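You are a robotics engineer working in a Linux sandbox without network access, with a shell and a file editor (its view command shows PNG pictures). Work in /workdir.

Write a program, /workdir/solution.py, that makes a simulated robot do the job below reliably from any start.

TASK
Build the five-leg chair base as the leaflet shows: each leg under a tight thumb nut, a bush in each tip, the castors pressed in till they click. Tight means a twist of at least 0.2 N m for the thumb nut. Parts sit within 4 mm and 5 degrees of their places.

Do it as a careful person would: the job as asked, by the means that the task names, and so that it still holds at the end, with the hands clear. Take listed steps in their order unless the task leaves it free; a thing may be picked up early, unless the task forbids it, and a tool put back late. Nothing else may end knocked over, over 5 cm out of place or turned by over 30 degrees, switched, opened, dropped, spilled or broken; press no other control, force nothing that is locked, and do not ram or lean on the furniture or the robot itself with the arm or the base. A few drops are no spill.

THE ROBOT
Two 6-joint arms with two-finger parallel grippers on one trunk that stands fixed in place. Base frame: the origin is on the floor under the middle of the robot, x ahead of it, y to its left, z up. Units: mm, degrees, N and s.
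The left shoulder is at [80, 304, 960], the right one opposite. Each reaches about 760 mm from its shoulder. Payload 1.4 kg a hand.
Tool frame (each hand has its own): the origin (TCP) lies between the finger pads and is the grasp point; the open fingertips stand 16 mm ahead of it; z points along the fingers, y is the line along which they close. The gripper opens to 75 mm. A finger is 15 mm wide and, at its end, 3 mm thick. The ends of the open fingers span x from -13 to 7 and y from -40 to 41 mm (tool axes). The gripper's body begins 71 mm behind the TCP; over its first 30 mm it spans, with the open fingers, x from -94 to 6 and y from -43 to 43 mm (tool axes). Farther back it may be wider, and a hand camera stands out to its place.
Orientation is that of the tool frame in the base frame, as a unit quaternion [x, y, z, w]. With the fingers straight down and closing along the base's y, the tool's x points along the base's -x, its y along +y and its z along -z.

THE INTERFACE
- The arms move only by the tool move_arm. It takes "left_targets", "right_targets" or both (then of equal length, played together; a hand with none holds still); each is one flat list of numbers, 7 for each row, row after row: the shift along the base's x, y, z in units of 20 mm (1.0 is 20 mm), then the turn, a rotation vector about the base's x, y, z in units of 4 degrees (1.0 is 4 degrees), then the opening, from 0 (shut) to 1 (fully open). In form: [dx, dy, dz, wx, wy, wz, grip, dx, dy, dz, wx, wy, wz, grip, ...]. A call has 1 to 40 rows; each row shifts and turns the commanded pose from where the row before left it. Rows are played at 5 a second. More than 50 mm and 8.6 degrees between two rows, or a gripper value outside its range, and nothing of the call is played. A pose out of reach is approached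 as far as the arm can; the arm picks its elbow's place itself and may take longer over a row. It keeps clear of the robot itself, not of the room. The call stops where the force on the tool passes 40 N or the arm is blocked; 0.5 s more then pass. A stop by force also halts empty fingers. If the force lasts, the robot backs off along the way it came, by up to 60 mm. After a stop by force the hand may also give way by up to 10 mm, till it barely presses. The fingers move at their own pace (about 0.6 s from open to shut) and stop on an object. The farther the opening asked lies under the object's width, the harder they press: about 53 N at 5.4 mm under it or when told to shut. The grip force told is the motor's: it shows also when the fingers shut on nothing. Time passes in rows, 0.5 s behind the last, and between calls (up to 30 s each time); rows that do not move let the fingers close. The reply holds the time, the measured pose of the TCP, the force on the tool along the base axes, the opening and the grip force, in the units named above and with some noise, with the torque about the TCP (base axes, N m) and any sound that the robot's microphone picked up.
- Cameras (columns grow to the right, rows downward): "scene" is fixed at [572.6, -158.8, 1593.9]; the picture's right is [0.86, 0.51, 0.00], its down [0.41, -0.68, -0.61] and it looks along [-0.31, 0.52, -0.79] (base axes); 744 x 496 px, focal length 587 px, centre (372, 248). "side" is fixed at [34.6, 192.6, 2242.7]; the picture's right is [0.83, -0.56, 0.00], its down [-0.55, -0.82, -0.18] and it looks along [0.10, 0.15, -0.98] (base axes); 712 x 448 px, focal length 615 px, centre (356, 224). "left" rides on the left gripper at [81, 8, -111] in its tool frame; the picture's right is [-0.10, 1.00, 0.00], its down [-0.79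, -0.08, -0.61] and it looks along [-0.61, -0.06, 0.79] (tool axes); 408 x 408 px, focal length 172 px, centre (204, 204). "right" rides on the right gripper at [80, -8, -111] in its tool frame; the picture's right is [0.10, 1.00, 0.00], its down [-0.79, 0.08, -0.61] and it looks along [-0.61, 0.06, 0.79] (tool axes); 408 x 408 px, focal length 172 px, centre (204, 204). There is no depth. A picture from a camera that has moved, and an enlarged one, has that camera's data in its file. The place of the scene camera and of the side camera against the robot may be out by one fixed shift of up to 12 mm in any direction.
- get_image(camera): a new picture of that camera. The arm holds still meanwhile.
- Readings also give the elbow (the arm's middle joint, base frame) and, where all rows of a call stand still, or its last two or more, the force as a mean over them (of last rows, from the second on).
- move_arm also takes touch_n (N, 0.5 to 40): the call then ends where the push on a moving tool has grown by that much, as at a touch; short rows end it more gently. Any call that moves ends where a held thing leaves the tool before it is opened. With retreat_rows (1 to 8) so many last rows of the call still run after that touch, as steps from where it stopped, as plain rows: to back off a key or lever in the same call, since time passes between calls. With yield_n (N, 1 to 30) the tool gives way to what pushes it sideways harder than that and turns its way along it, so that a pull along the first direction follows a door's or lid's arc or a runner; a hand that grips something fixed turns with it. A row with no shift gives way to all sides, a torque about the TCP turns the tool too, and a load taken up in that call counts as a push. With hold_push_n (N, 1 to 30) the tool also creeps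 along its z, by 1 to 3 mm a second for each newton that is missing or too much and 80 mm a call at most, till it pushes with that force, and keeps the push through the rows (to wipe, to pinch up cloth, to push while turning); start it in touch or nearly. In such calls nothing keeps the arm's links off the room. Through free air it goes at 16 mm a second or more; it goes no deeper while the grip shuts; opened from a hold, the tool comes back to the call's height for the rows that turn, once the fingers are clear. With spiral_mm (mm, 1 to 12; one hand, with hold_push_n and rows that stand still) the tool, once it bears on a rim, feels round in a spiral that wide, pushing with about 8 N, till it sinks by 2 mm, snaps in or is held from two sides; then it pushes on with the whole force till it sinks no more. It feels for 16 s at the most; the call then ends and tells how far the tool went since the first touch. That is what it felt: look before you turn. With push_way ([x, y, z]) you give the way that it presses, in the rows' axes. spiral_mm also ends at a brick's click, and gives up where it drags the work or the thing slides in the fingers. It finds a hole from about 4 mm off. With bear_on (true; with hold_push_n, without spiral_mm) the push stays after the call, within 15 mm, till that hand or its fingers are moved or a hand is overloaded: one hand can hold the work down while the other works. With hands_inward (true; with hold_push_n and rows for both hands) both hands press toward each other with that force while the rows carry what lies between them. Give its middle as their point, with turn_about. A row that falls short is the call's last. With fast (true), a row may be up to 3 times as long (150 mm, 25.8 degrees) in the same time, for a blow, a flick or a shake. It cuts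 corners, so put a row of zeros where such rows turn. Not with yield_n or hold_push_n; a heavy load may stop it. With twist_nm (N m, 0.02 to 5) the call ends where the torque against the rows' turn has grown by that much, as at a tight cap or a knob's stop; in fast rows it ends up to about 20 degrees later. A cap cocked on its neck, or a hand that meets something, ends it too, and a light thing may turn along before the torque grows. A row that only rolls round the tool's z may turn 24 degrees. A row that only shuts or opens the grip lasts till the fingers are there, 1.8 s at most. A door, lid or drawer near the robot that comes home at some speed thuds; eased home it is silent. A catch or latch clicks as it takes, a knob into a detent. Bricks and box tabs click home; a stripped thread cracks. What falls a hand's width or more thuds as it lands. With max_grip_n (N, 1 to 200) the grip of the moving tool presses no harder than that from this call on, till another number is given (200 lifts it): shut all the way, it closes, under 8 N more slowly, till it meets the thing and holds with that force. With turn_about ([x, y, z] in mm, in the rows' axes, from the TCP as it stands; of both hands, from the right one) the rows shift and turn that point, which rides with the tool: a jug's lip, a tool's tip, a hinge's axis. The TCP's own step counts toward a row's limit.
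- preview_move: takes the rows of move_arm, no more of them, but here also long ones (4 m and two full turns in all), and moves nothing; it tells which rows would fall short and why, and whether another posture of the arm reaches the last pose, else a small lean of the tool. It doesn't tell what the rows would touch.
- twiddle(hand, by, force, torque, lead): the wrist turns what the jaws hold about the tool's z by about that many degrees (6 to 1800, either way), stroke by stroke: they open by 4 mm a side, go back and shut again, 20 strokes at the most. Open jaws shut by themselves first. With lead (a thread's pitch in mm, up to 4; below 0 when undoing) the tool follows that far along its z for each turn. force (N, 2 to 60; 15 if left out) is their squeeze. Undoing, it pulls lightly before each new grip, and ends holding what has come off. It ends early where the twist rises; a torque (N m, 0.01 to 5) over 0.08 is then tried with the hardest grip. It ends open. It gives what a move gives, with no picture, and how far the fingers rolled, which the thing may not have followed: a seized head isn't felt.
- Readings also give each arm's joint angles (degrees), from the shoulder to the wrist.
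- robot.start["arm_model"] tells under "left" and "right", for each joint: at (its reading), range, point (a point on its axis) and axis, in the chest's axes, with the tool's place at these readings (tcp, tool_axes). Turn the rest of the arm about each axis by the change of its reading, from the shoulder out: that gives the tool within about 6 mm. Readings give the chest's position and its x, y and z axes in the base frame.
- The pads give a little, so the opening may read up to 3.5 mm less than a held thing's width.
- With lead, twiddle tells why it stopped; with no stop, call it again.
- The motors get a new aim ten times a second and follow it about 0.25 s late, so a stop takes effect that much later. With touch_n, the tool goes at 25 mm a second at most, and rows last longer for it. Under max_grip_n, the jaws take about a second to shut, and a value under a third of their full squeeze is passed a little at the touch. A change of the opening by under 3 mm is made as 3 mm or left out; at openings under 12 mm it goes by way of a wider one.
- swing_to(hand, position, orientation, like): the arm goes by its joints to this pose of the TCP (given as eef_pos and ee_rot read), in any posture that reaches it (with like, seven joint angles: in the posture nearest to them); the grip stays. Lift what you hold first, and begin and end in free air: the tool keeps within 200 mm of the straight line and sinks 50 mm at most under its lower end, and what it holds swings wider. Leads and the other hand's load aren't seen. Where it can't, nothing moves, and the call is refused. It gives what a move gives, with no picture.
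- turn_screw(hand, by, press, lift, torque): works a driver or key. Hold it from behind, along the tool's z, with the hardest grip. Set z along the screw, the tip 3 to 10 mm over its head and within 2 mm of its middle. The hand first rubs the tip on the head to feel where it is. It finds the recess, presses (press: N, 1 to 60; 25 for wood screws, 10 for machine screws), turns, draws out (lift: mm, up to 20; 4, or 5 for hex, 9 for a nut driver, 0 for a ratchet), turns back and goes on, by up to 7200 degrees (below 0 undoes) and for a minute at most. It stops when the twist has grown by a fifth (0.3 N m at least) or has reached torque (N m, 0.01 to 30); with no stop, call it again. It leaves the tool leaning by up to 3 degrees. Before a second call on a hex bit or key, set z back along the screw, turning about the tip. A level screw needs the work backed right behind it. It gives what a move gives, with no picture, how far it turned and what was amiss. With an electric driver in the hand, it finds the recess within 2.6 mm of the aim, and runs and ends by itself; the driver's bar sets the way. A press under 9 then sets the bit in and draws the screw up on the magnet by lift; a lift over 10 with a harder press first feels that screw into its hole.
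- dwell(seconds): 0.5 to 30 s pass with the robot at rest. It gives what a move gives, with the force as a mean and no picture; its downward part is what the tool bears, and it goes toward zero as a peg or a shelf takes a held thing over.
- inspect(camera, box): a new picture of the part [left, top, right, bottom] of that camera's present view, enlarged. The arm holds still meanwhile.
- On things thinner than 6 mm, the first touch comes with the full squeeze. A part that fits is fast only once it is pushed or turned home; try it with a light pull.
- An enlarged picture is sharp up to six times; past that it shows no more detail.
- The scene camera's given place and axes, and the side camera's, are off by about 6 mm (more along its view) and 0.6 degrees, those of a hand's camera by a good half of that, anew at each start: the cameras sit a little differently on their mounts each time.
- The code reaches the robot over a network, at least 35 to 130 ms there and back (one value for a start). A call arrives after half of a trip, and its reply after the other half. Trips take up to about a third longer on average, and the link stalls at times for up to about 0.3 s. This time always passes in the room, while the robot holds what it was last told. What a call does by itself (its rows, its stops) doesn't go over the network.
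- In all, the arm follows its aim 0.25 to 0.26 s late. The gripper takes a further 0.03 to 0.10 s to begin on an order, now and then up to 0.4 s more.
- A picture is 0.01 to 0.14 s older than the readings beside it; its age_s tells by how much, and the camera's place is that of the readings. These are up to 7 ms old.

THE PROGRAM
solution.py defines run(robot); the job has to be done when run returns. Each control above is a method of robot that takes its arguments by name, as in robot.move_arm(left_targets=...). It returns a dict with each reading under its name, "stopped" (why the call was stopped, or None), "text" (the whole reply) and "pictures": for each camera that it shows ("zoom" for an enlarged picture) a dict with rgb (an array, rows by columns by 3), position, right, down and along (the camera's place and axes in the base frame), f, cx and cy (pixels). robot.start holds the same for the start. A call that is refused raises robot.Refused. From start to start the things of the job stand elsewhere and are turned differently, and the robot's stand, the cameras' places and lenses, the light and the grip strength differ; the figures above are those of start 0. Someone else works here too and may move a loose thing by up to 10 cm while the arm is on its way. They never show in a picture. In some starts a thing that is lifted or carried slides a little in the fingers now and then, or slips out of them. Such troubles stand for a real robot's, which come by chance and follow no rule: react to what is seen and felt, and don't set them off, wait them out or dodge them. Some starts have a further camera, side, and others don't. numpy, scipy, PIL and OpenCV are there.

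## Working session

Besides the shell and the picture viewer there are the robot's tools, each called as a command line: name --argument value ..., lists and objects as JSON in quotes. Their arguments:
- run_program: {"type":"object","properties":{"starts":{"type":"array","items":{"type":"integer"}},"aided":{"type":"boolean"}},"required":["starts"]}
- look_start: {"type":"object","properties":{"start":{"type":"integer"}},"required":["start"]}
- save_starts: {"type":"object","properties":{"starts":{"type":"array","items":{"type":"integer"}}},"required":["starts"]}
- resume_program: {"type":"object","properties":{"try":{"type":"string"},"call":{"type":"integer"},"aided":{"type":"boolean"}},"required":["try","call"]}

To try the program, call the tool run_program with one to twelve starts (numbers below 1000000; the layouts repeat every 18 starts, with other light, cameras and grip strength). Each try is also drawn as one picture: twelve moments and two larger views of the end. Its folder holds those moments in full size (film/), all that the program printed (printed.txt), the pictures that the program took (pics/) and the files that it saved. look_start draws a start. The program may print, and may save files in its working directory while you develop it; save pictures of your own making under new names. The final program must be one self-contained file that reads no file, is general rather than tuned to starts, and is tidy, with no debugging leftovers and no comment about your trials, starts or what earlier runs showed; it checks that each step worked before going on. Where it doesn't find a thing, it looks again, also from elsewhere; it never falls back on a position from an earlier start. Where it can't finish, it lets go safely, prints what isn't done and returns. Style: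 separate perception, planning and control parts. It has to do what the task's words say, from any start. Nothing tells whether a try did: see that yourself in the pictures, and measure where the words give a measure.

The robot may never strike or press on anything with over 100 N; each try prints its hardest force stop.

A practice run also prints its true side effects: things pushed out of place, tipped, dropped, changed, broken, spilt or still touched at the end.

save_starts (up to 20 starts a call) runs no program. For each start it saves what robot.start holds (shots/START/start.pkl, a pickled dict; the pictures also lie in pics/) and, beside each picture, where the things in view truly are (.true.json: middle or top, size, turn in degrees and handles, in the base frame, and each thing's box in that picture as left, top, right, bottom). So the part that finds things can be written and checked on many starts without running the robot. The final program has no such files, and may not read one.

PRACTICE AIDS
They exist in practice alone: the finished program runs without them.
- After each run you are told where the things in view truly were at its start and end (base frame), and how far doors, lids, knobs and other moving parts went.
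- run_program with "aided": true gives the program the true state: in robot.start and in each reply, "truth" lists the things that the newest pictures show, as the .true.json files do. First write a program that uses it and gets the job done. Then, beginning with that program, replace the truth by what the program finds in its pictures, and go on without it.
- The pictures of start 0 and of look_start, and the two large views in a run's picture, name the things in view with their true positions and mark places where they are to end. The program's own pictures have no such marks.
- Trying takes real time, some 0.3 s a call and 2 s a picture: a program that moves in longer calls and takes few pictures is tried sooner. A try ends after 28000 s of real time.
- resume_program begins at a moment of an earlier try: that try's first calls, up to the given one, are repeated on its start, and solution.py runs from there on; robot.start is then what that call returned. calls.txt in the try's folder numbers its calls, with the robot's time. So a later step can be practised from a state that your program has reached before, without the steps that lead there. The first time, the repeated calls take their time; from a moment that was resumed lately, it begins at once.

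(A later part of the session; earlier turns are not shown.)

```bash
cd /workdir; cat m/30_vision.py m/35_search.py
```

```text
# =============================================================================
# Perception: fitting models to the edges in pictures
# =============================================================================

class Camera:
    """The pose of a camera (x right, y down, z ahead), shared by its pictures."""

    def __init__(self, pose):
        self.pose = np.array(pose)

    @property
    def position(self):
        return self.pose[:3, 3]


class Lens:
    """What a camera covers when its picture is not enlarged."""

    def __init__(self, picture):
        self.focal, self.centre = picture["f"], np.array([picture["cx"], picture["cy"]])
        self.size = np.array(picture["rgb"].shape[1::-1])

    def box_round(self, point, radius):
        """The part of the picture that holds a ball round this point (camera frame), if any."""
        pixel = self.centre + self.focal * point[:2] / max(point[2], 1e-3)
        if (pixel < 0).any() or (pixel > self.size).any():
            return None
        share = np.clip(2 * radius * self.focal * length(point) / point[2] ** 2 / self.size.min(), 1 / 6, 1)
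        corner = np.clip(pixel - share * self.size / 2, 0, (1 - share) * self.size)
        return np.r_[corner, corner + share * self.size].tolist()


def stated_camera_pose(picture):
    axes = np.array([picture["right"], picture["down"], picture["along"]], float).T
    return make_pose(picture["position"], Rotation.from_matrix(axes).as_matrix())


class View:
    """One picture, with its brightness and warmth (red over blue) on a log scale."""

    def __init__(self, picture, camera):
        self.camera, self.rgb = camera, picture["rgb"]
        self.focal, self.centre = picture["f"], np.array([picture["cx"], picture["cy"]])
        self.size = np.array(self.rgb.shape[1::-1])
        logs = np.log(self.rgb.astype(np.float32) + 20)
        channels = np.dstack([logs.mean(2), 1.2 * (logs[..., 0] - logs[..., 2])])
        self.channels = cv2.GaussianBlur(channels, (0, 0), 0.7)
        self.hidden = np.zeros(self.rgb.shape[:2], np.uint8)

    def local(self, points):
        return (points - self.camera.position) @ self.camera.pose[:3, :3]

    def project(self, points):
        """Pixel places of points; those behind the camera land far outside."""
        local = self.local(points)
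        return self.centre + self.focal * local[..., :2] / np.maximum(local[..., 2:], 1e-3)

    def on_level(self, pixels, height):
        """The points at that height which show at these pixels."""
        flat = (np.asarray(pixels, float) - self.centre) / self.focal
        rays = np.concatenate([flat, np.ones_like(flat[..., :1])], -1) @ self.camera.pose[:3, :3].T
        drop = np.minimum(rays[..., 2:], -1e-3)
        return self.camera.position + rays * (height - self.camera.position[2]) / drop

    def scale(self, point):
        """Pixels to a millimetre at that point."""
        return self.focal / max(self.local(point)[2], 20.0)

    def shows(self, pixels, border=0):
        inside = ((pixels >= border) & (pixels < self.size - border)).all(-1)
        cells = np.where(inside[..., None], pixels, 0).astype(int)
        return inside & (self.hidden[cells[..., 1], cells[..., 0]] == 0)

    def sample(self, image, pixels):
        """Values of an image of this view's size at pixel places (rows of places)."""
        places = np.clip(pixels - 0.5, -1e4, 1e4).astype(np.float32)
        return cv2.remap(image, places[..., 0], places[..., 1], cv2.INTER_LINEAR,
                         borderMode=cv2.BORDER_REPLICATE)

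    def cover(self, mask, corners, margin):
        """Marks in a mask the convex hull of these points, widened by margin (mm)."""
        corners = corners[self.local(corners)[:, 2] > 15]
        if len(corners) >= 3:
            hull = cv2.convexHull(np.clip(self.project(corners), -3e4, 3e4).astype(np.int32))
            cv2.fillConvexPoly(mask, hull, 1)
            cv2.polylines(mask, [hull], True, 1, int(np.clip(2 * margin * self.scale(corners.mean(0)), 1, 200)))

    def hide(self, corners, margin):
        self.cover(self.hidden, corners, margin)

    def slopes(self):
        return [cv2.Sobel(self.channels, cv2.CV_32F, dx, 1 - dx, scale=0.125) for dx in (1, 0)]

    def responses(self, tolerance):
        """For eight directions, how surely an edge of that direction lies within tolerance (pixels)."""
        slopes = self.slopes()
        across = [length(slopes[0] * np.cos(a) + slopes[1] * np.sin(a)).astype(np.float32)
                  for a in np.radians(22.5 * np.arange(8))]
        disc = cv2.getStructuringElement(cv2.MORPH_ELLIPSE, (tolerance | 1, tolerance | 1))
        layers = []
        for k in range(8):
            strength = np.clip((across[k] - 1.6 * across[k - 4] - 0.01) / 0.035, 0, 1) * (self.hidden == 0)
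            strength = cv2.GaussianBlur(cv2.dilate(strength, disc), (0, 0), 0.4 * tolerance)
            layers.append(strength - 0.7 * cv2.blur(strength, (8 * tolerance + 9,) * 2))
        return np.array(layers, np.float16)

    def agreement(self, points, tangents, tolerance):
        """How well edge points (any array of them) lie on edges; 0 where they do not show."""
        pixels, _, normals = edge_normals(self, points, tangents)
        shown = self.shows(pixels)
        cells = np.where(shown[..., None], pixels, 0).astype(int)
        directions = np.round(heading(normals) / 22.5).astype(int) % 8
        return self.responses(tolerance)[directions, cells[..., 1], cells[..., 0]].astype(np.float32) * shown


def crossing(solid, starts, ways):
    """At which multiples of their ways rays enter and leave a solid (enter >= leave: they miss it)."""
    pose, half, is_round = solid
    starts, ways = (starts - pose[:3, 3]) @ pose[:3, :3], ways @ pose[:3, :3]
    ways[abs(ways) < 1e-9] = 1e-9
    ends = np.stack([(-half - starts) / ways, (half - starts) / ways])
    enter, leave = ends.min(0).max(1), ends.max(0).min(1)
    if is_round:
        a, b = (ways[:, :2] ** 2).sum(1), (starts[:, :2] * ways[:, :2]).sum(1)
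        root = np.sqrt(np.maximum(b * b - a * ((starts[:, :2] ** 2).sum(1) - half[0] ** 2), 0))
        enter, leave = np.maximum(enter, (-b - root) / a), np.minimum(leave, (root - b) / a)
    return enter, leave


def inside(points, solids, margin=0.0):
    """Which of the points lie within margin of one of the solids."""
    result = np.zeros(points.shape[:-1], bool)
    for pose, half, is_round in solids:
        local = (points - pose[:3, 3]) @ pose[:3, :3]
        result |= (abs(local) < half + margin).all(-1) & (length(local[..., :2]) * is_round < half[0] + margin)
    return result


def blocked(points, eye, solids):
    """Which of the points lie behind or inside one of the solids, seen from eye."""
    result = np.zeros(len(points), bool)
    rays = eye - points
    sights = unit(rays)
    for pose, half, is_round in solids:
        offsets = pose[:3, 3] - points
        along = np.maximum((offsets * sights).sum(1), 0)
        near = np.flatnonzero(~result & ((offsets ** 2).sum(1) - along ** 2 < half @ half))
        if len(near):
            enter, leave = crossing((pose, half - 0.2, is_round), points[near], rays[near])
            result[near] = (leave > np.maximum(enter, 0)) & (enter < 1)
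    return result


CHAMFER_DEPTH = 2.0         # an edge sunk this little under a face still shows


def visible_edges(view, body, solids):
    """Edge points and tangents of a body, in its own frame, that show in a view."""
    points, tangents = body.shape.edges(transform(inverse(body.pose), view.camera.position))
    placed = transform(body.pose, points)
    keep = np.flatnonzero(view.shows(view.project(placed), 3))
    nearer = placed[keep] + CHAMFER_DEPTH * unit(view.camera.position - placed[keep])
    keep = keep[~blocked(nearer, view.camera.position, solids)]
    return points[keep], tangents[keep]


def edge_normals(view, points, tangents):
    pixels = view.project(points)
    along = unit(view.project(points + 0.1 * tangents) - pixels)
    return pixels, along, np.stack([-along[..., 1], along[..., 0]], -1)


def match_edges(view, points, tangents, reach):
    """For each model point the edge within reach (pixels) across it: place, normal, weight."""
    pixels, along, normals = edge_normals(view, points, tangents)
    steps = np.arange(-reach - 1, reach + 1.1, 0.5)
    lines = pixels[:, None] + steps[:, None] * normals[:, None]
    profiles = sum(view.sample(view.channels, lines + aside * along[:, None]) for aside in (-1.5, 0, 1.5)) / 3
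    slopes, steps = length(profiles[:, 2:] - profiles[:, :-2]), steps[2:-2]
    before, middle, after = slopes[:, :-2], slopes[:, 1:-1], slopes[:, 2:]
    merit = (middle >= before) * (middle >= after) * np.sqrt(middle) * np.exp(-1.4 * (steps / reach) ** 2)
    best = np.arange(len(points)), merit.argmax(1)
    bend = np.minimum(before[best] - 2 * middle[best] + after[best], -1e-9)
    offsets = steps[best[1]] + np.clip(0.25 * (before[best] - after[best]) / bend, -0.5, 0.5)
    weights = np.clip((middle[best] - 0.02) / 0.05, 0, 1) * (merit[best] > 0)
    return pixels + offsets[:, None] * normals, normals, weights


def loosely(shift_mm, turn_deg):
    return np.diag([shift_mm] * 3 + [turn_deg] * 3).astype(float)


def sliding(shift_mm, turn_deg):
    return np.diag([shift_mm, shift_mm, 0, 0, 0, turn_deg]).astype(float)


def hinged(frame, origin, spreads):
    """The freedom of a body with this origin to shift along and turn about the axes of a frame."""
    axes = frame[:3, :3]
    levers = np.radians(np.cross(axes.T, origin - frame[:3, 3])).T
    return np.block([[axes, levers], [np.zeros((3, 3)), axes]]) * spreads


class Fit:
    """Moves cameras and bodies until the bodies' edges lie on those in the views.

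    freedom maps each camera or body that may move to a 6 x 6 matrix whose columns
    are its likely shifts and turns. Bodies under screens only hide others.
    """

    EDGE_NOISE, SHAPE_NOISE = 0.6, 0.3          # pixels and mm

    def __init__(self, views, bodies, freedom, reaches=(8, 6, 4, 3, 2, 2), screens=()):
        self.views, self.bodies = views, bodies
        self.screens = [body for body in screens if body not in bodies]
        self.columns = {thing: slice(6 * k, 6 * k + 6) for k, thing in enumerate(freedom)}
        self.freedom, self.starts = freedom, {thing: thing.pose for thing in freedom}
        self.state = np.zeros(6 * len(freedom))
        self.information = np.eye(len(self.state))
        for number, reach in enumerate(reaches):
            if number % 2 == 0:
                self._choose_edges()
            matches = self._match(reach)
            for _ in range(3 if freedom else 0):
                self._step(matches, reach)
        self._rate(self._match(2.5))

    def _choose_edges(self):
        solids = [solid for body in self.bodies + self.screens for solid in body.solids()]
        edges = [(view, body, *visible_edges(view, body, solids))
                 for view in self.views for body in self.bodies]
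        self.edges = [entry for entry in edges if len(entry[2])]

    def _match(self, reach):
        return [match_edges(view, transform(body.pose, points), tangents @ body.pose[:3, :3].T, reach)
                for view, body, points, tangents in self.edges]

    def _step(self, matches, reach):
        information, pull = np.eye(len(self.state)), self.state.copy()
        for (view, body, points, _), (places, normals, weights) in zip(self.edges, matches):
            placed = transform(body.pose, points)
            local = view.local(placed)
            misses = ((view.project(placed) - places) * normals).sum(1)
            slopes = np.c_[normals, -(normals * local[:, :2]).sum(1) / local[:, 2]]
            slopes = (slopes * view.focal / local[:, 2:]) @ view.camera.pose[:3, :3].T
            rows = np.zeros((len(points), len(self.state)))
            for thing, sign in ((body, 1), (view.camera, -1)):
                if thing in self.freedom:
                    turns = np.radians(np.cross(placed - thing.position, slopes))
                    rows[:, self.columns[thing]] = sign * np.c_[slopes, turns] @ self.freedom[thing]
            noise = np.hypot(self.EDGE_NOISE, self.SHAPE_NOISE * view.focal / local[:, 2])
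            weights = weights / (1 + (misses / np.maximum(noise, reach / 4)) ** 2) / noise ** 2
            information += rows.T @ (rows * weights[:, None])
            pull += rows.T @ (weights * misses)
        self.state -= np.linalg.solve(information, pull)
        self.information = information
        for thing, start in self.starts.items():
            thing.pose = nudge(self.freedom[thing] @ self.state[self.columns[thing]], start[:3, 3]) @ start

    def _rate(self, matches):
        self.seen = {body: 0 for body in self.bodies}
        self.hits = {body: 0.0 for body in self.bodies}
        for (view, body, points, _), (places, _, weights) in zip(self.edges, matches):
            misses = length(view.project(transform(body.pose, points)) - places)
            tolerance = 0.9 + 0.2 * view.scale(body.position)
            self.seen[body] += len(points)
            self.hits[body] += (weights * (misses < tolerance)).sum()

    def support(self, body=None):
        """The share of a body's visible edge points (or of all) that lie on an edge."""
        bodies = self.bodies if body is None else [body]
        return sum(self.hits[b] for b in bodies) / max(sum(self.seen[b] for b in bodies), 1)

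    def covariance(self, thing):
        columns, freedom = self.columns[thing], self.freedom[thing]
        return freedom @ np.linalg.inv(self.information)[columns, columns] @ freedom.T


def grid(*axes):
    """All combinations of the values of the axes, as one array for each axis."""
    return [values.ravel() for values in np.meshgrid(*axes)]


def find_camera(view, bodies, covariance, screens=()):
    """Fits a view's camera to known bodies, after a search over its turn if that is unsure."""
    camera, start = view.camera, view.camera.pose
    reach = min(2.5 * np.sqrt(np.diag(covariance)[3:].max()), 10.5)
    if reach > 1.5:
        solids = [solid for body in [*bodies, *screens] for solid in body.solids()]
        edges = [(body.pose, *visible_edges(view, body, solids)) for body in bodies]
        points = np.concatenate([transform(pose, points) for pose, points, _ in edges])[::2]
        tangents = np.concatenate([tangents @ pose[:3, :3].T for pose, _, tangents in edges])[::2]
        steps = np.arange(-reach, reach + 0.1, 1.3)
        turns = Rotation.from_rotvec(np.transpose(grid(steps, steps, steps)), degrees=True).as_matrix()
        scores = view.agreement((points - camera.position) @ turns + camera.position, tangents @ turns, 4).sum(1)
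        starts = [make_pose(camera.position, turns[k] @ start[:3, :3]) for k in np.argsort(-scores)[[0, 3, 9]]]
        freedom = loosely(12, 2)
    else:
        starts, freedom = [start], 2 * np.linalg.cholesky(covariance)
    results = []
    for camera.pose in starts:
        results.append((Fit([view], bodies, {camera: freedom}, (9, 7, 5, 4, 3, 2, 2), screens), camera.pose))
    fit, camera.pose = max(results, key=lambda result: sum(result[0].hits.values()))
    return fit


# =============================================================================
# Perception: finding the board, the hub and the leaflet
# =============================================================================

TABLE_LEVELS = np.arange(660.0, 841.0, 15.0)


def best_of(views, kind, poses, freedom, count=4, screens=()):
    """Rates rough poses of a big thing, fits the most likely ones and returns the best with its fit."""
    shape = SHAPES[kind]
    every = max(len(shape.points) // 130, 1)
    points, tangents = shape.points[::every], shape.tangents[::every]
    scores = np.concatenate([
        sum(view.agreement(transform(some, points), tangents @ np.swapaxes(some[:, :3, :3], 1, 2), 5).sum(1)
            for view in views)
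        for some in np.array_split(poses, len(poses) // 2000 + 1)])
    results = []
    for _ in range(count):
        body = Body(kind, poses[scores.argmax()])
        outline = transform(body.pose, points[::20])
        scores[length(transform(poses, points[::20]) - outline).max(1) < 25] = -np.inf
        results.append((body, Fit(views, [body], {body: freedom}, (9, 7, 5, 4, 3, 2), screens)))
    return max(results, key=lambda result: result[1].hits[result[0]])


def blue_spots(view):
    """Pixel places of small blue patches in warmer surroundings, the clearest first."""
    warmth = view.channels[..., 1]
    contrast = cv2.GaussianBlur(warmth, (0, 0), 12) - cv2.GaussianBlur(warmth, (0, 0), 2)
    peaks = (contrast == cv2.dilate(contrast, np.ones((15, 15)))) & (view.hidden == 0)
    rows, columns = np.nonzero(peaks)
    return np.c_[columns, rows][np.argsort(-contrast[peaks])[:14]] + 0.5


def find_hub(view, levels=TABLE_LEVELS):
    """The hub, by taking each blue spot for one of the pads of its jig."""
    pads = np.concatenate([view.on_level(blue_spots(view), level + CHANNEL_FLOOR) for level in levels])
    poses = shift(*pads.T)[:, None] @ turn_z(np.arange(0, 360, 2.0)) @ shift(-PAD_RADIUS, 0, -CHANNEL_FLOOR)
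    return best_of([view], "hub", poses.reshape(-1, 4, 4), np.diag([15, 15, 15, 0, 0, 3.0]))


def find_board(view, hub):
    """The board on which the hub stands."""
    along, across, turn = grid(np.arange(-160, 161, 10.0), np.arange(-100, 101, 10.0), np.arange(0, 360, 1.5))
    poses = shift(*hub.position) @ turn_z(turn) @ shift(across, along)
    warmth = cv2.GaussianBlur(view.channels[..., 1], (0, 0), 2)
    rim = np.array([(x, y, 0) for x in (-1, 0, 1) for y in (-1, -0.5, 0, 0.5, 1) if max(abs(x), abs(y)) == 1])
    contrast = 0.0
    for margin, sign in ((-15, 1), (15, -1)):
        pixels = view.project(transform(poses, rim * np.r_[BOARD_HALF + margin, 0]))
        cells = np.clip(pixels, 0, view.size - 1).astype(int)
        contrast = contrast + sign * warmth[cells[..., 1], cells[..., 0]]
    likely = poses[np.argsort(-np.clip(contrast, -0.5, 0.5).sum(1))[:6000]]
    return best_of([view], "board", likely, np.diag([15, 15, 3, 0, 0, 2.0]), 6, [hub])


def find_leaflet(views, board):
    """The leaflet behind the board; where it does not show, its place is taken to be the nearest."""
    x, y, turn = grid(np.arange(0, 121, 8.0), np.arange(-120, 121, 8.0), np.arange(-12, 12.1, 1.5))
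    edge = board.pose @ shift(BOARD_HALF[0], 0, -BOARD_THICKNESS)
    leaflet, fit = best_of(views, "leaflet", edge @ shift(x, y) @ turn_z(turn), sliding(15, 3), 3)
    return leaflet if fit.support() > 0.3 else Body("leaflet", edge @ shift(35))
```

```bash
cd /workdir; cat m/40_parts.py m/45_scene.py m/50_space.py
```

```text
# =============================================================================
# Perception: finding and telling apart the loose parts
# =============================================================================

ORDER = ("leg", "nut", "bush", "castor")
ROUND = ("nut", "bush")
MIDDLES = {"leg": np.array([0, 0, 11.0]), "nut": np.array([0, 0, 11.0]), "bush": np.array([0, 0, 19.0]),
           "castor": CASTOR_AXLE}
SIZES = {"leg": 90.0, "nut": 15.0, "bush": 20.0, "castor": 50.0}       # of a ball round the middle
# The ways in which a part can lie, as a turn and the height of its middle; the handiest comes first.
RESTS = {kind: np.array([shift(z=height) @ turn @ shift(*-MIDDLES[kind]) for turn, height in ways])
         for kind, ways in {
             "leg": [(turn_x(0), 11), (turn_x(90), 13.2), (turn_x(180), 11), (turn_x(270), 13.2)],
             "nut": [(turn_x(0), 11), (turn_y(90), 13.3), (turn_x(180), 5)],
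             "bush": [(turn_x(0), 19), (turn_y(77.3), 12.3), (turn_x(180), 3)],
             "castor": [(turn_y(47.3), 26), (turn_y(-88), 25.6), (turn_x(90), 24.4), (turn_x(-90), 24.4)]}.items()}


def middle(part):
    return transform(part.pose, MIDDLES[part.kind])


def best_views(views, place):
    """Up to four views, each of another camera, that show the surroundings of a place best."""
    ring = place + transform(turn_z(np.arange(0, 360, 30.0))[:, None], [[15, 0, 0], [35, 0, 15]]).reshape(-1, 3)
    rated = [(view.shows(view.project(ring)).mean(), view) for view in views]
    chosen = {}
    for share, view in sorted(rated, key=lambda entry: -entry[0] ** 3 * entry[1].scale(place)):
        if share > 0.6 and len(chosen) < 4:
            chosen.setdefault(view.camera, view)
    return list(chosen.values())


def rate_poses(views, shape, poses, offsets, tolerance):
    """How well a shape's edges agree with the views, for each pose shifted by each offset."""
    scores = np.zeros((len(poses), len(offsets)))
    place = transform(poses, shape.points[::16]).mean((0, 1))
    every = 1 + (len(poses) > 20)
    for view in views:
        if not view.shows(view.project(place)):
            continue
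        eyes = transform(inverse(poses), view.camera.position)
        points, tangents = shape.edges(eyes)
        owners, edges = np.indices(points.shape[:2])[:, :, ::every].reshape(2, -1)
        points = points[owners, edges]
        shown = ~blocked(points + CHAMFER_DEPTH * unit(eyes[owners] - points), eyes[owners], shape.solids)
        owners, points, tangents = owners[shown], points[shown], tangents[edges[shown]]
        pixels, _, normals = edge_normals(view, transform(poses[owners], points[:, None])[:, 0],
                                          (poses[owners, :3, :3] @ tangents[..., None])[..., 0])
        responses = view.responses(int(np.clip(round(tolerance * view.scale(place)), 3, 15)))
        rows, columns = responses.shape[1:]
        layers = np.round(heading(normals) / 22.5).astype(int) % 8
        cells = layers * rows * columns + np.floor(pixels).astype(int) @ [1, columns]
        steps = np.round(view.project(place + offsets) - view.project(place)).astype(int) @ [1, columns]
        values = responses.take(cells[:, None] + steps, mode="clip").astype(np.float32) - 0.15
        values[~view.shows(pixels)] = 0
        scores += every * np.add.reduceat(values, np.searchsorted(owners, np.arange(len(poses))))
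    return scores


def best_rated(views, kind, poses, offsets, bonus=0.0):
    """The pose, shifted by one of the offsets, at which a part agrees best with the views."""
    scores = rate_poses(views, SHAPES[kind], poses, offsets, 2.5) + bonus
    pose, offset = np.unravel_index(scores.argmax(), scores.shape)
    return shift(*offsets[offset]) @ poses[pose]


def stands(kind, pose):
    """Whether a round part has its axis upright, so that its heading does not matter."""
    return kind in ROUND and abs(pose[2, 2]) > 0.99


def spun(kind, rest, step):
    return turn_z(np.arange(0, 1 if stands(kind, rest) else 360, step)) @ rest


def fit_part(views, kind, pose, freedom, screens):
    """A part fitted from a first guess, with its support; its merit is what it explains less what it lacks."""
    part = Body(kind, pose)
    reach = np.clip(3 * max(view.scale(part.position) for view in views), 4, 10)
    fit = Fit(views, [part], {part: freedom}, (reach, 0.7 * reach, 0.5 * reach, 2, 2), screens)
    above_clutter = rate_poses(views, part.shape, part.pose[None], np.zeros((1, 3)), 3.0)[0, 0]
    part.merit, part.support = (fit.hits[part] - 0.4 * fit.seen[part] + above_clutter) / len(views), fit.support()
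    return part


def ways_to_lie(kind):
    """Stacks of poses in which a thing may lie round a spot on the floor; a leg has one end there."""
    if kind == "wheels":
        return [shift(z=25 + 10 * np.sin(np.radians(2 * lean))) @ turn_z(np.arange(0, span, step)) @ turn_x(lean)
                for lean, span, step in ((0, 180, 15), (15, 360, 15), (35, 360, 20), (72, 360, 45), (90, 1, 1))]
    ends, step = ((-69, 69), 5) if kind == "leg" else ((0,), 15)
    return [np.concatenate([spun(kind, shift(end) @ rest, step) for end in ends]) for rest in RESTS[kind]]


def guesses(views, kind, place, reach, floor):
    """The best pose, with its rating, for each way in which a thing can lie on the floor round this place."""
    step = max(reach / 7, 1.5)
    x, y = grid(*[np.arange(-reach, reach + 0.1, step)] * 2)
    spots = place + np.c_[x, y, 0 * x]
    margins = (2, 22) if kind == "wheels" else (2,)
    offsets = np.unique(np.concatenate([np.c_[x, y, floor.top(spots, m) - place[2]] for m in margins]), axis=0)
    found = []
    for poses in ways_to_lie(kind):
        scores = rate_poses(views, SHAPES[kind], shift(*place) @ poses, offsets, max(3.0, step))
        pose, offset = np.unravel_index(scores.argmax(), scores.shape)
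        found.append((scores.max() / len(views), shift(*place + offsets[offset]) @ poses[pose]))
    return sorted(found, key=lambda guess: -guess[0])


def most_telling(parts):
    return max(parts, key=lambda part: part.merit, default=None)


def could_lie(poses, screens):
    """Which poses of a castor have its stem neither buried nor in the air with nothing under it."""
    solids = [solid for body in screens for solid in body.solids()]
    stems = transform(poses, [[0, 0, 3 - CASTOR_STEM], [0, 0, -5], [0, 0, 15]])
    over_axle = stems[:, 0, 2] - transform(poses, CASTOR_AXLE)[:, 2]
    borne = (abs(poses[:, 2, 1]) > 0.6) | (abs(over_axle + 19) < 12) | inside(stems, solids, 9).any(1)
    return borne & ~inside(stems[:, :2], solids, -3.5).any(1)


def castor_on(views, wheels, screens):
    """The castor that has its wheels at this pose, by a search for its stem all round the axle."""
    spin, flip = grid(np.arange(0, 360, 6.0), np.array([0, 180]))
    poses = wheels @ turn_y(spin) @ turn_z(flip) @ shift(*-CASTOR_AXLE)
    scores = rate_poses(views, SHAPES["castor"], poses, np.zeros((1, 3)), 3.0)[:, 0]
    scores += 15 * len(views) * could_lie(poses, screens)
    return most_telling(fit_part(views, "castor", poses[k], loosely(2, 3), screens) for k in np.argsort(-scores)[:3])


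def best_guess(views, kind, poses, screens):
    """Fits guesses as lying just so, and the best of them also as leaning, and returns the best part."""
    if kind == "wheels":
        wheels = most_telling(fit_part(views, kind, pose, loosely(5, 10), screens) for pose in poses)
        wheels = fit_part(views, kind, wheels.pose, loosely(4, 8), screens)
        return castor_on(views, wheels.pose, screens) if wheels.support > 0.4 else wheels
    part = most_telling(fit_part(views, kind, pose, sliding(4, 0 if stands(kind, pose) else 8), screens)
                        for pose in poses)
    if 0.25 < part.support < 0.88:
        leaning = fit_part(views, kind, part.pose, loosely(4, 8), screens)
        if leaning.support > part.support + 0.07 and leaning.merit > 1.1 * part.merit:
            return leaning
    return part


def believable(part, screens):
    """Whether a fitted part shows well enough, and not where another is."""
    others = [solid for body in screens if body.kind in ORDER for solid in body.solids()]
    return (part.kind in ORDER and part.support > (0.6 if part.kind == "leg" else 0.5) and part.merit > 22
            and inside(part.points(), others, 1).mean() < 0.2)


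def identify(views, place, floor, screens, again=True):
    """The part that shows round a place on the floor, or None; a doubtful one is sought again round itself."""
    rated = {thing: guesses(views, thing, place, 32 if thing == "wheels" else 14, floor)
             for thing in ("leg", "nut", "bush", "wheels")}
    enough = max(0.5 * max(found[0][0] for found in rated.values()), 14)
    parts = [best_guess(views, thing, [pose for score, pose in found[:3] if score > 0.75 * found[0][0]], screens)
             for thing, found in rated.items() if found[0][0] > enough]
    best = most_telling(parts)
    if again and best and best.kind in ROUND and 0.4 < best.support < 0.72:
        parts.append(identify(views, np.r_[middle(best)[:2], place[2]], floor, screens, False))
    return most_telling(part for part in parts if part and believable(part, screens))


def refit(views, part, screens):
    """A known part fitted anew, as it lay or, if that tells clearly more, shifted or with its stem elsewhere."""
    if part.kind == "castor":
        found = fit_part(views, "castor", part.pose, np.diag([4, 4, 1, 2, 2, 6]), screens)
        if part.pose[2, 2] > 0.97:
            return found
        other = castor_on(views, found.pose @ shift(*CASTOR_AXLE), screens)
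        return other if other.merit > found.merit + 15 and could_lie(other.pose[None], screens)[0] else found
    found = best_guess(views, part.kind, [part.pose], screens)
    if found.support > 0.75:
        return found
    x, y = grid(*[np.arange(-14, 14.1, 2.0)] * 2)
    poses = about_upright(middle(part), np.arange(-9, 10, 3.0)) @ part.pose
    shifted = best_rated(views, part.kind, poses, np.c_[x, y, 0 * x])
    return most_telling([found, best_guess(views, part.kind, [shifted], screens)])


def held_part(views, kind, tool, holds, screens):
    """The part in the fingers, from guesses at its pose in the tool frame; if they fit badly, from a search."""
    def fitted(hold, spreads):
        pose = tool @ hold
        for some in (views[:1], views[1:] if kind != "leg" else views)[:len(views)]:
            part = fit_part(some, kind, pose, hinged(pinch, pose[:3, 3], spreads), screens)
            pose = part.pose
        return part

    pinch = tool @ shift(z=10)
    part = most_telling(fitted(hold, [1.5, 1, 1, 0.5, 1.5, 0.5]) for hold in holds)
    if part.support > 0.7:
        return part
    x, z = grid(*[np.arange(-12, 12.1, 2.0)] * 2)
    spins = np.arange(-180, 180, 6.0) if kind != "leg" else np.arange(-30, 31, 2.0)
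    poses = pinch @ turn_y(spins) @ inverse(pinch) @ tool @ holds[0]
    pose = best_rated(views[1:] or views, kind, poses, np.c_[x, 0 * x, z] @ tool[:3, :3].T, -abs(spins[:, None]) / 15)
    other = fitted(inverse(tool) @ pose, [3, 1.5, 3, 3, 5, 3])
    return other if other.merit > part.merit + 10 else part


def racked_castor(views, hole, screens):
    """The castor that stands in the rack's hole at this place, or None."""
    poses = shift(*hole - UP) @ turn_z(np.arange(0, 360, 6.0)) @ turn_y(2)
    scores = rate_poses(views, SHAPES["castor"], poses, np.zeros((1, 3)), 3.0)
    part = fit_part(views, "castor", poses[scores.argmax()], np.diag([0.3, 0.3, 0.1, 1, 1, 6]), screens)
    return part if believable(part, screens) and part.support > 0.55 and length(part.position - hole) < 4 else None


def pegged_bush(views, peg, screens):
    """The bush that stands on the peg at this place, or None."""
    part = fit_part(views, "bush", shift(*peg), sliding(2, 0), screens)
    return part if believable(part, screens) and part.support > 0.6 and length(part.position - peg) < 3 else None


def solid_corners(solid):
    pose, half, is_round = solid
    angles = np.radians(np.arange(15, 360, 30) if is_round else np.arange(45, 360, 90))
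    ring = np.c_[np.cos(angles), np.sin(angles)] * (1.03 if is_round else np.sqrt(2))
    return transform(pose, np.array([(x, y, z) for x, y in ring for z in (-1, 1)]) * half)


def stir(views, places, solids):
    """How much the views show at each place of edges that run all ways and are not those of the solids."""
    total, count = np.zeros(len(places)), np.zeros(len(places))
    for view in views:
        if view.shows(view.project(places)).mean() < 0.02:
            continue
        covered = view.hidden.copy()
        for solid in solids:
            view.cover(covered, solid_corners(solid), 3)
        across, down = view.slopes()
        products = [(a * b).sum(2) for a, b in ((across, across), (across, down), (down, down))]
        power = products[0] + products[2] + 1e-9
        weight = np.clip((np.sqrt(power) - 0.02) / 0.04, 0, 1) * (covered == 0) / power
        xx, xy, yy = (cv2.GaussianBlur(product * weight, (0, 0), 8 * view.scale(places.mean(0)))
                      for product in products)
        pixels = view.project(places)
        clear = view.shows(pixels) & (view.sample(covered, pixels[None])[0] == 0)
        weaker_way = (xx + yy) / 2 - np.hypot((xx - yy) / 2, xy)
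        total += clear * np.sqrt(np.maximum(view.sample(weaker_way, pixels[None])[0], 0))
        count += clear
    return total / (count + 0.3)


def find_parts(views, scene, centre, half, thorough=False):
    """Finds anew the loose parts in a square round the centre; if thorough, also faint ones and those on the hub."""
    square = inverse(shift(*centre) @ turn_z(heading(scene.board.pose[:3, 0])))
    for part in [part for part in scene.loose if abs(transform(square, middle(part))[:2]).max() < half]:
        near = best_views(views, middle(part))
        if near and scene.place_under(part.kind, part.pose) is None:
            scene.loose.remove(part)
            part = refit(near, part, scene.bodies())
            if believable(part, scene.bodies()) and part.support > 0.62:
                scene.loose.append(part)
    for homes, finder in ((RACK_HOLES, racked_castor), (PEGS, pegged_bush)):
        for home in transform(scene.board.pose, homes):
            near = abs(transform(square, home)[:2]).max() < half + 20 and best_views(views, home)
            part = near and finder(near, home, scene.bodies())
            scene.loose += [part] if part else []
    x, y = grid(*[np.arange(-half - 12, half + 12.1, 3.0)] * 2)
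    places = transform(inverse(square), np.c_[x, y, 0 * x])
    floor = Relief(scene.level - BOARD_THICKNESS).plus([scene.board] + scene.assembly() * thorough)
    places[:, 2] = floor.top(places)
    on_board = transform(inverse(scene.board.pose), places)
    untried, signs = (on_board[:, 0] > -BOARD_HALF[0] - 45) & (on_board[:, 1] < BOARD_HALF[1] + 12), None
    for _ in range(30):
        if signs is None:
            known = [scene.mount, scene.leaflet, *scene.loose] + scene.assembly() * (not thorough)
            solids = scene.board.solids()[1:] + [solid for body in known for solid in body.solids()]
            signs = stir(views, places + 14 * UP, solids)
        best = (signs * untried).argmax()
        if signs[best] * untried[best] < (0.15 if thorough else 0.27):
            return
        untried &= length(places - places[best]) > 20
        near = best_views(views, places[best])
        part = near and identify(near, places[best], floor, scene.bodies())
        if part:
            scene.loose.append(part)
            signs = None


# =============================================================================
# Perception: what is known of the work place
# =============================================================================

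PLACES = range(5)
SPOKES = turn_z(72.0 * np.array(PLACES))
BEARERS = {"leg": (), "nut": (), "bush": ("leg",), "castor": ("leg", "bush")}
# The point of a part that meets the stud or enters the hole first.
TIPS = {"leg": np.array([LEG_HOLE, 0, 0]), "nut": np.zeros(3), "bush": np.zeros(3), "castor": -CASTOR_STEM * UP}
# How far above its seat a part meets the stud or the rim.
ENTRY = {"leg": STUD_TOP - CHANNEL_FLOOR, "nut": STUD_TOP - CHANNEL_FLOOR - LEG_HEIGHT, "bush": BUSH_BODY,
         "castor": CASTOR_STEM}
# How far a part in its seat may be shifted along and turned about the axes at its tip.
PLAY = {"leg": [0.7, 0.7, 1, 0.5, 0.5, 1.5], "nut": [0.6, 0.6, 2, 0.5, 0.5, 0], "bush": [0.6, 0.6, 2, 1, 1, 0],
        "castor": [0.6, 0.6, 2, 1, 1, 5]}


class Scene:
    """The fixtures, the parts that lie about, and those that are fitted (by kind and place)."""

    def __init__(self, board, hub, leaflet):
        self.board, self.hub, self.leaflet = board, hub, leaflet
        self.mount = Body("mount", np.eye(4))
        self.loose, self.fitted = [], {}
        self.fast = set()           # the nuts that were felt tight and the castors that clicked
        self.surveyed = False
        self.settle()

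    @property
    def level(self):
        return self.board.position[2]

    def settle(self):
        """Maps the things that do not move."""
        self.ground = Relief(self.level - BOARD_THICKNESS).plus(
            [self.board, self.leaflet, self.mount, Body("offside", self.board.pose)])

    def assembly(self):
        return [self.hub, *self.fitted.values()]

    def bodies(self):
        return [self.board, *self.assembly(), *self.loose]

    def relief(self, without=()):
        """The heights of all but the given bodies; before the survey, all lies under a blanket."""
        relief = self.ground.plus([body for body in self.assembly() + self.loose if body not in without])
        if not self.surveyed:
            relief.heights = np.maximum(relief.heights, self.level + 90)
        return relief

    def seat(self, kind, place):
        """The pose in which a part of this kind is to end at that place."""
        spoke = self.hub.pose @ SPOKES[place]
        if kind == "leg":
            return spoke @ shift(STUD_RADIUS - LEG_HOLE, 0, CHANNEL_FLOOR)
        if kind == "nut":
            return spoke @ shift(STUD_RADIUS, 0, CHANNEL_FLOOR + LEG_HEIGHT)
        if kind == "bush":
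            return self.fitted["leg", place].pose @ shift(LEG_SOCKET, 0, LEG_HEIGHT - BUSH_BODY)
        return shift(*self.fitted["bush", place].position + BUSH_HEIGHT * UP) @ turn_z(heading(spoke[:3, 0]))

    def offset(self, kind, place, pose):
        """Where the tip of a part with this pose is, from where it is to end."""
        return transform(pose, TIPS[kind]) - transform(self.seat(kind, place), TIPS[kind])

    def is_home(self, kind, place, pose):
        turn = difference(pose, self.seat(kind, place))[3:5 if kind in ROUND else 6]
        return length(self.offset(kind, place, pose)) < 2.6 and length(turn) < 3.5

    def could_sit(self, part, place):
        """Whether the pose of a fitted leg or bush lies within the play of its seat."""
        swing = difference(part.pose, self.seat(part.kind, place))[5] * (part.kind == "leg")
        return length(self.offset(part.kind, place, part.pose)) < 1.8 and abs(swing) < 2

    def fit(self, part, place):
        """Notes a part as fitted; a leg keeps the slight swing about its stud with which it was seen."""
        seat = self.seat(part.kind, place)
        swing = np.clip(difference(part.pose, seat)[5], -1.5, 1.5) * (part.kind == "leg")
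        part.pose = about_upright(transform(seat, TIPS[part.kind]), swing) @ seat
        self.fitted[part.kind, place] = part

    def place_under(self, kind, pose):
        """The open place in whose seat a part with this pose stands, if there is one."""
        for place in self.open_places(kind):
            offset = self.offset(kind, place, pose)
            if length(offset[:2]) < 3.5 and offset[2] < ENTRY[kind] + 2 and pose[2, 2] > 0.97:
                return place
        return None

    def overhangs(self, hubs):
        """How far each socket lies beyond the board's edge, for one or many poses of the hub."""
        sockets = transform(inverse(self.board.pose) @ hubs, transform(SPOKES, [SOCKET_RADIUS, 0, 0]))
        return (abs(sockets[..., :2]) - BOARD_HALF).max(-1)

    def open_places(self, kind):
        """The places that lack a part of this kind and have what must be there before it."""
        before = ORDER[:ORDER.index(kind)]
        return [place for place in PLACES if (kind, place) not in self.fitted
                and all((other, place) in self.fitted for other in before)]

    def missing(self, kind):
        """How many parts of this kind are nowhere known."""
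        return len(PLACES) - sum(body.kind == kind for body in self.bodies())

    def supply(self, kind):
        """The loose parts of a kind; of too many, the most clearly seen."""
        parts = sorted((part for part in self.loose if part.kind == kind), key=lambda part: -part.merit)
        return parts[:len(parts) + self.missing(kind)]

    def drop_phantoms(self):
        """Forgets faintly seen parts of which there would be too many."""
        self.loose = [part for part in self.loose if part.support > 0.72 or part in self.supply(part.kind)]

    def carry(self, motion, but=()):
        """Moves the hub and all that is fitted to it."""
        for body in self.assembly():
            if body not in but:
                body.pose = motion @ body.pose


def occupant(views, scene, kind, place):
    """The part of this kind that best explains the views of a seat, be it home or not."""
    seat = scene.seat(kind, place)
    tip, poses = transform(seat, TIPS[kind]), seat[None]
    if kind == "leg":
        yaw, pitch = grid(np.arange(-30, 31, 3.0), np.arange(0, 10, 3.0))
        poses = about_upright(tip, yaw) @ seat @ shift(LEG_SOCKET) @ turn_y(pitch) @ shift(-LEG_SOCKET)
    if kind == "castor":
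        poses = about_upright(tip, np.arange(0, 360, 6.0)) @ seat
    rough = best_rated(views[1:] or views, kind, poses, np.outer(np.arange(0, ENTRY[kind] + 1, 1.5), UP))
    home, other = (fit_part(views if kind == "leg" else views[1:] or views, kind, pose,
                            hinged(pose @ shift(*TIPS[kind]), pose[:3, 3], PLAY[kind]), scene.bodies())
                   for pose in (seat, rough))
    return other if other.merit > home.merit + 6 else home


# =============================================================================
# Planning: free space and routes
# =============================================================================

class Relief:
    """The height of whatever stands at each place of a grid."""

    CELL, CORNER, SIZE = 2.0, np.array([-400.0, -800.0]), np.array([700, 1000])

    def __init__(self, heights):
        self.heights = np.broadcast_to(np.float32(heights), self.SIZE).copy()
        self._widened = {}

    def _cells(self, points):
        return np.clip(np.round((points[..., :2] - self.CORNER) / self.CELL), 0, self.SIZE - 1).astype(int)

    def plus(self, bodies):
        relief = Relief(self.heights)
        for solid in (solid for body in bodies for solid in body.solids()):
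            middle, reach = solid[0][:3, 3], abs(solid[0][:3, :3]) @ solid[1]
            low, high = self._cells(middle - reach), self._cells(middle + reach) + 1
            rows, columns = grid(np.arange(low[0], high[0]), np.arange(low[1], high[1]))
            starts = np.c_[self.CORNER + self.CELL * np.c_[rows, columns], np.zeros(len(rows))]
            enter, leave = crossing(solid, starts, np.tile(UP, (len(rows), 1)))
            relief.heights[rows, columns] = np.maximum(relief.heights[rows, columns], leave * (leave > enter))
        return relief

    def top(self, points, margin=0):
        """The greatest height within margin of each point."""
        if margin not in self._widened:
            across = 2 * int(margin / self.CELL) + 1
            disc = cv2.getStructuringElement(cv2.MORPH_ELLIPSE, (across, across))
            self._widened[margin] = cv2.dilate(self.heights, disc)
        cells = self._cells(points)
        return self._widened[margin][cells[..., 0], cells[..., 1]]

    def gap(self, poses, points, margin):
        """How far the points, at each of the poses, are above all within margin of them."""
        placed = transform(poses, points)
        return (placed[..., 2] - self.top(placed, margin)).min(-1)


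def joint_line(start, goal, step=6.5):
    count = int(abs(goal - start).max() / step) + 1
    return start + np.linspace(0, 1, count + 1)[1:, None] * (goal - start)


def raised(errors, tool, heights):
    """The poses that high over a tool pose, each drawn in as far as it takes not to stretch the elbow more."""
    inward = unit((shoulder(errors.side) - tool[:3, 3]) * [1, 1, 0])
    tools = shift(z=np.asarray(heights))[..., None, :, :] @ shift(*np.outer(inward, np.arange(0, 60, 1.5))) @ tool
    elbows = np.minimum(errors.joints_for(tools)[..., 2], min(errors.joints_for(tool)[2], STRETCHED))
    return np.take_along_axis(tools, elbows.argmax(-1)[..., None, None, None], -3)[..., 0, :, :]


def plan_route(errors, start, goal, points, relief):
    """Joint readings that take the hand (its points, tool frame) up, across and down, no higher than needed."""
    def rise(joints, height):
        tool = errors.links(joints)[-1]
        lift = height - transform(tool, points)[:, 2].min()
        if lift < 3:
            return joints[None]
        lifts = np.linspace(0, lift, int(lift / 22) + 2)[1:]
        return np.r_[[joints], within_limits(errors.joints_for(raised(errors, tool, lifts)))]

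    for height in relief.heights.min() + np.arange(40, 320, 20):
        up, down = rise(start, height), rise(goal, height)[::-1]
        for via in (down[0], np.r_[up[-1, 0], down[0, 1:]], np.r_[down[0, 0], up[-1, 1:]]):
            dense = np.r_[joint_line(up[-1], via, 2), joint_line(via, down[0], 2)]
            if relief.gap(errors.links(dense)[-1], points, 20).min() > 14:
                return np.r_[up[1:], joint_line(up[-1], via), joint_line(via, down[0]), down[1:]]
    raise Trouble("there is no free way for the arm")


def hand_pose(side, reach, swing, height, roll=0.0, tilt=0.0, tilt_way=0.0):
    """A tool pose by its place round the shoulder; the fingers tilt outward, or tilt_way from that."""
    foot = shoulder(side) * [1, 1, 0]
    return (shift(*foot) @ turn_z(swing) @ shift(reach, 0, height) @ turn_z(tilt_way) @ turn_y(-tilt)
            @ turn_z(roll - tilt_way) @ FINGERS_DOWN)
```

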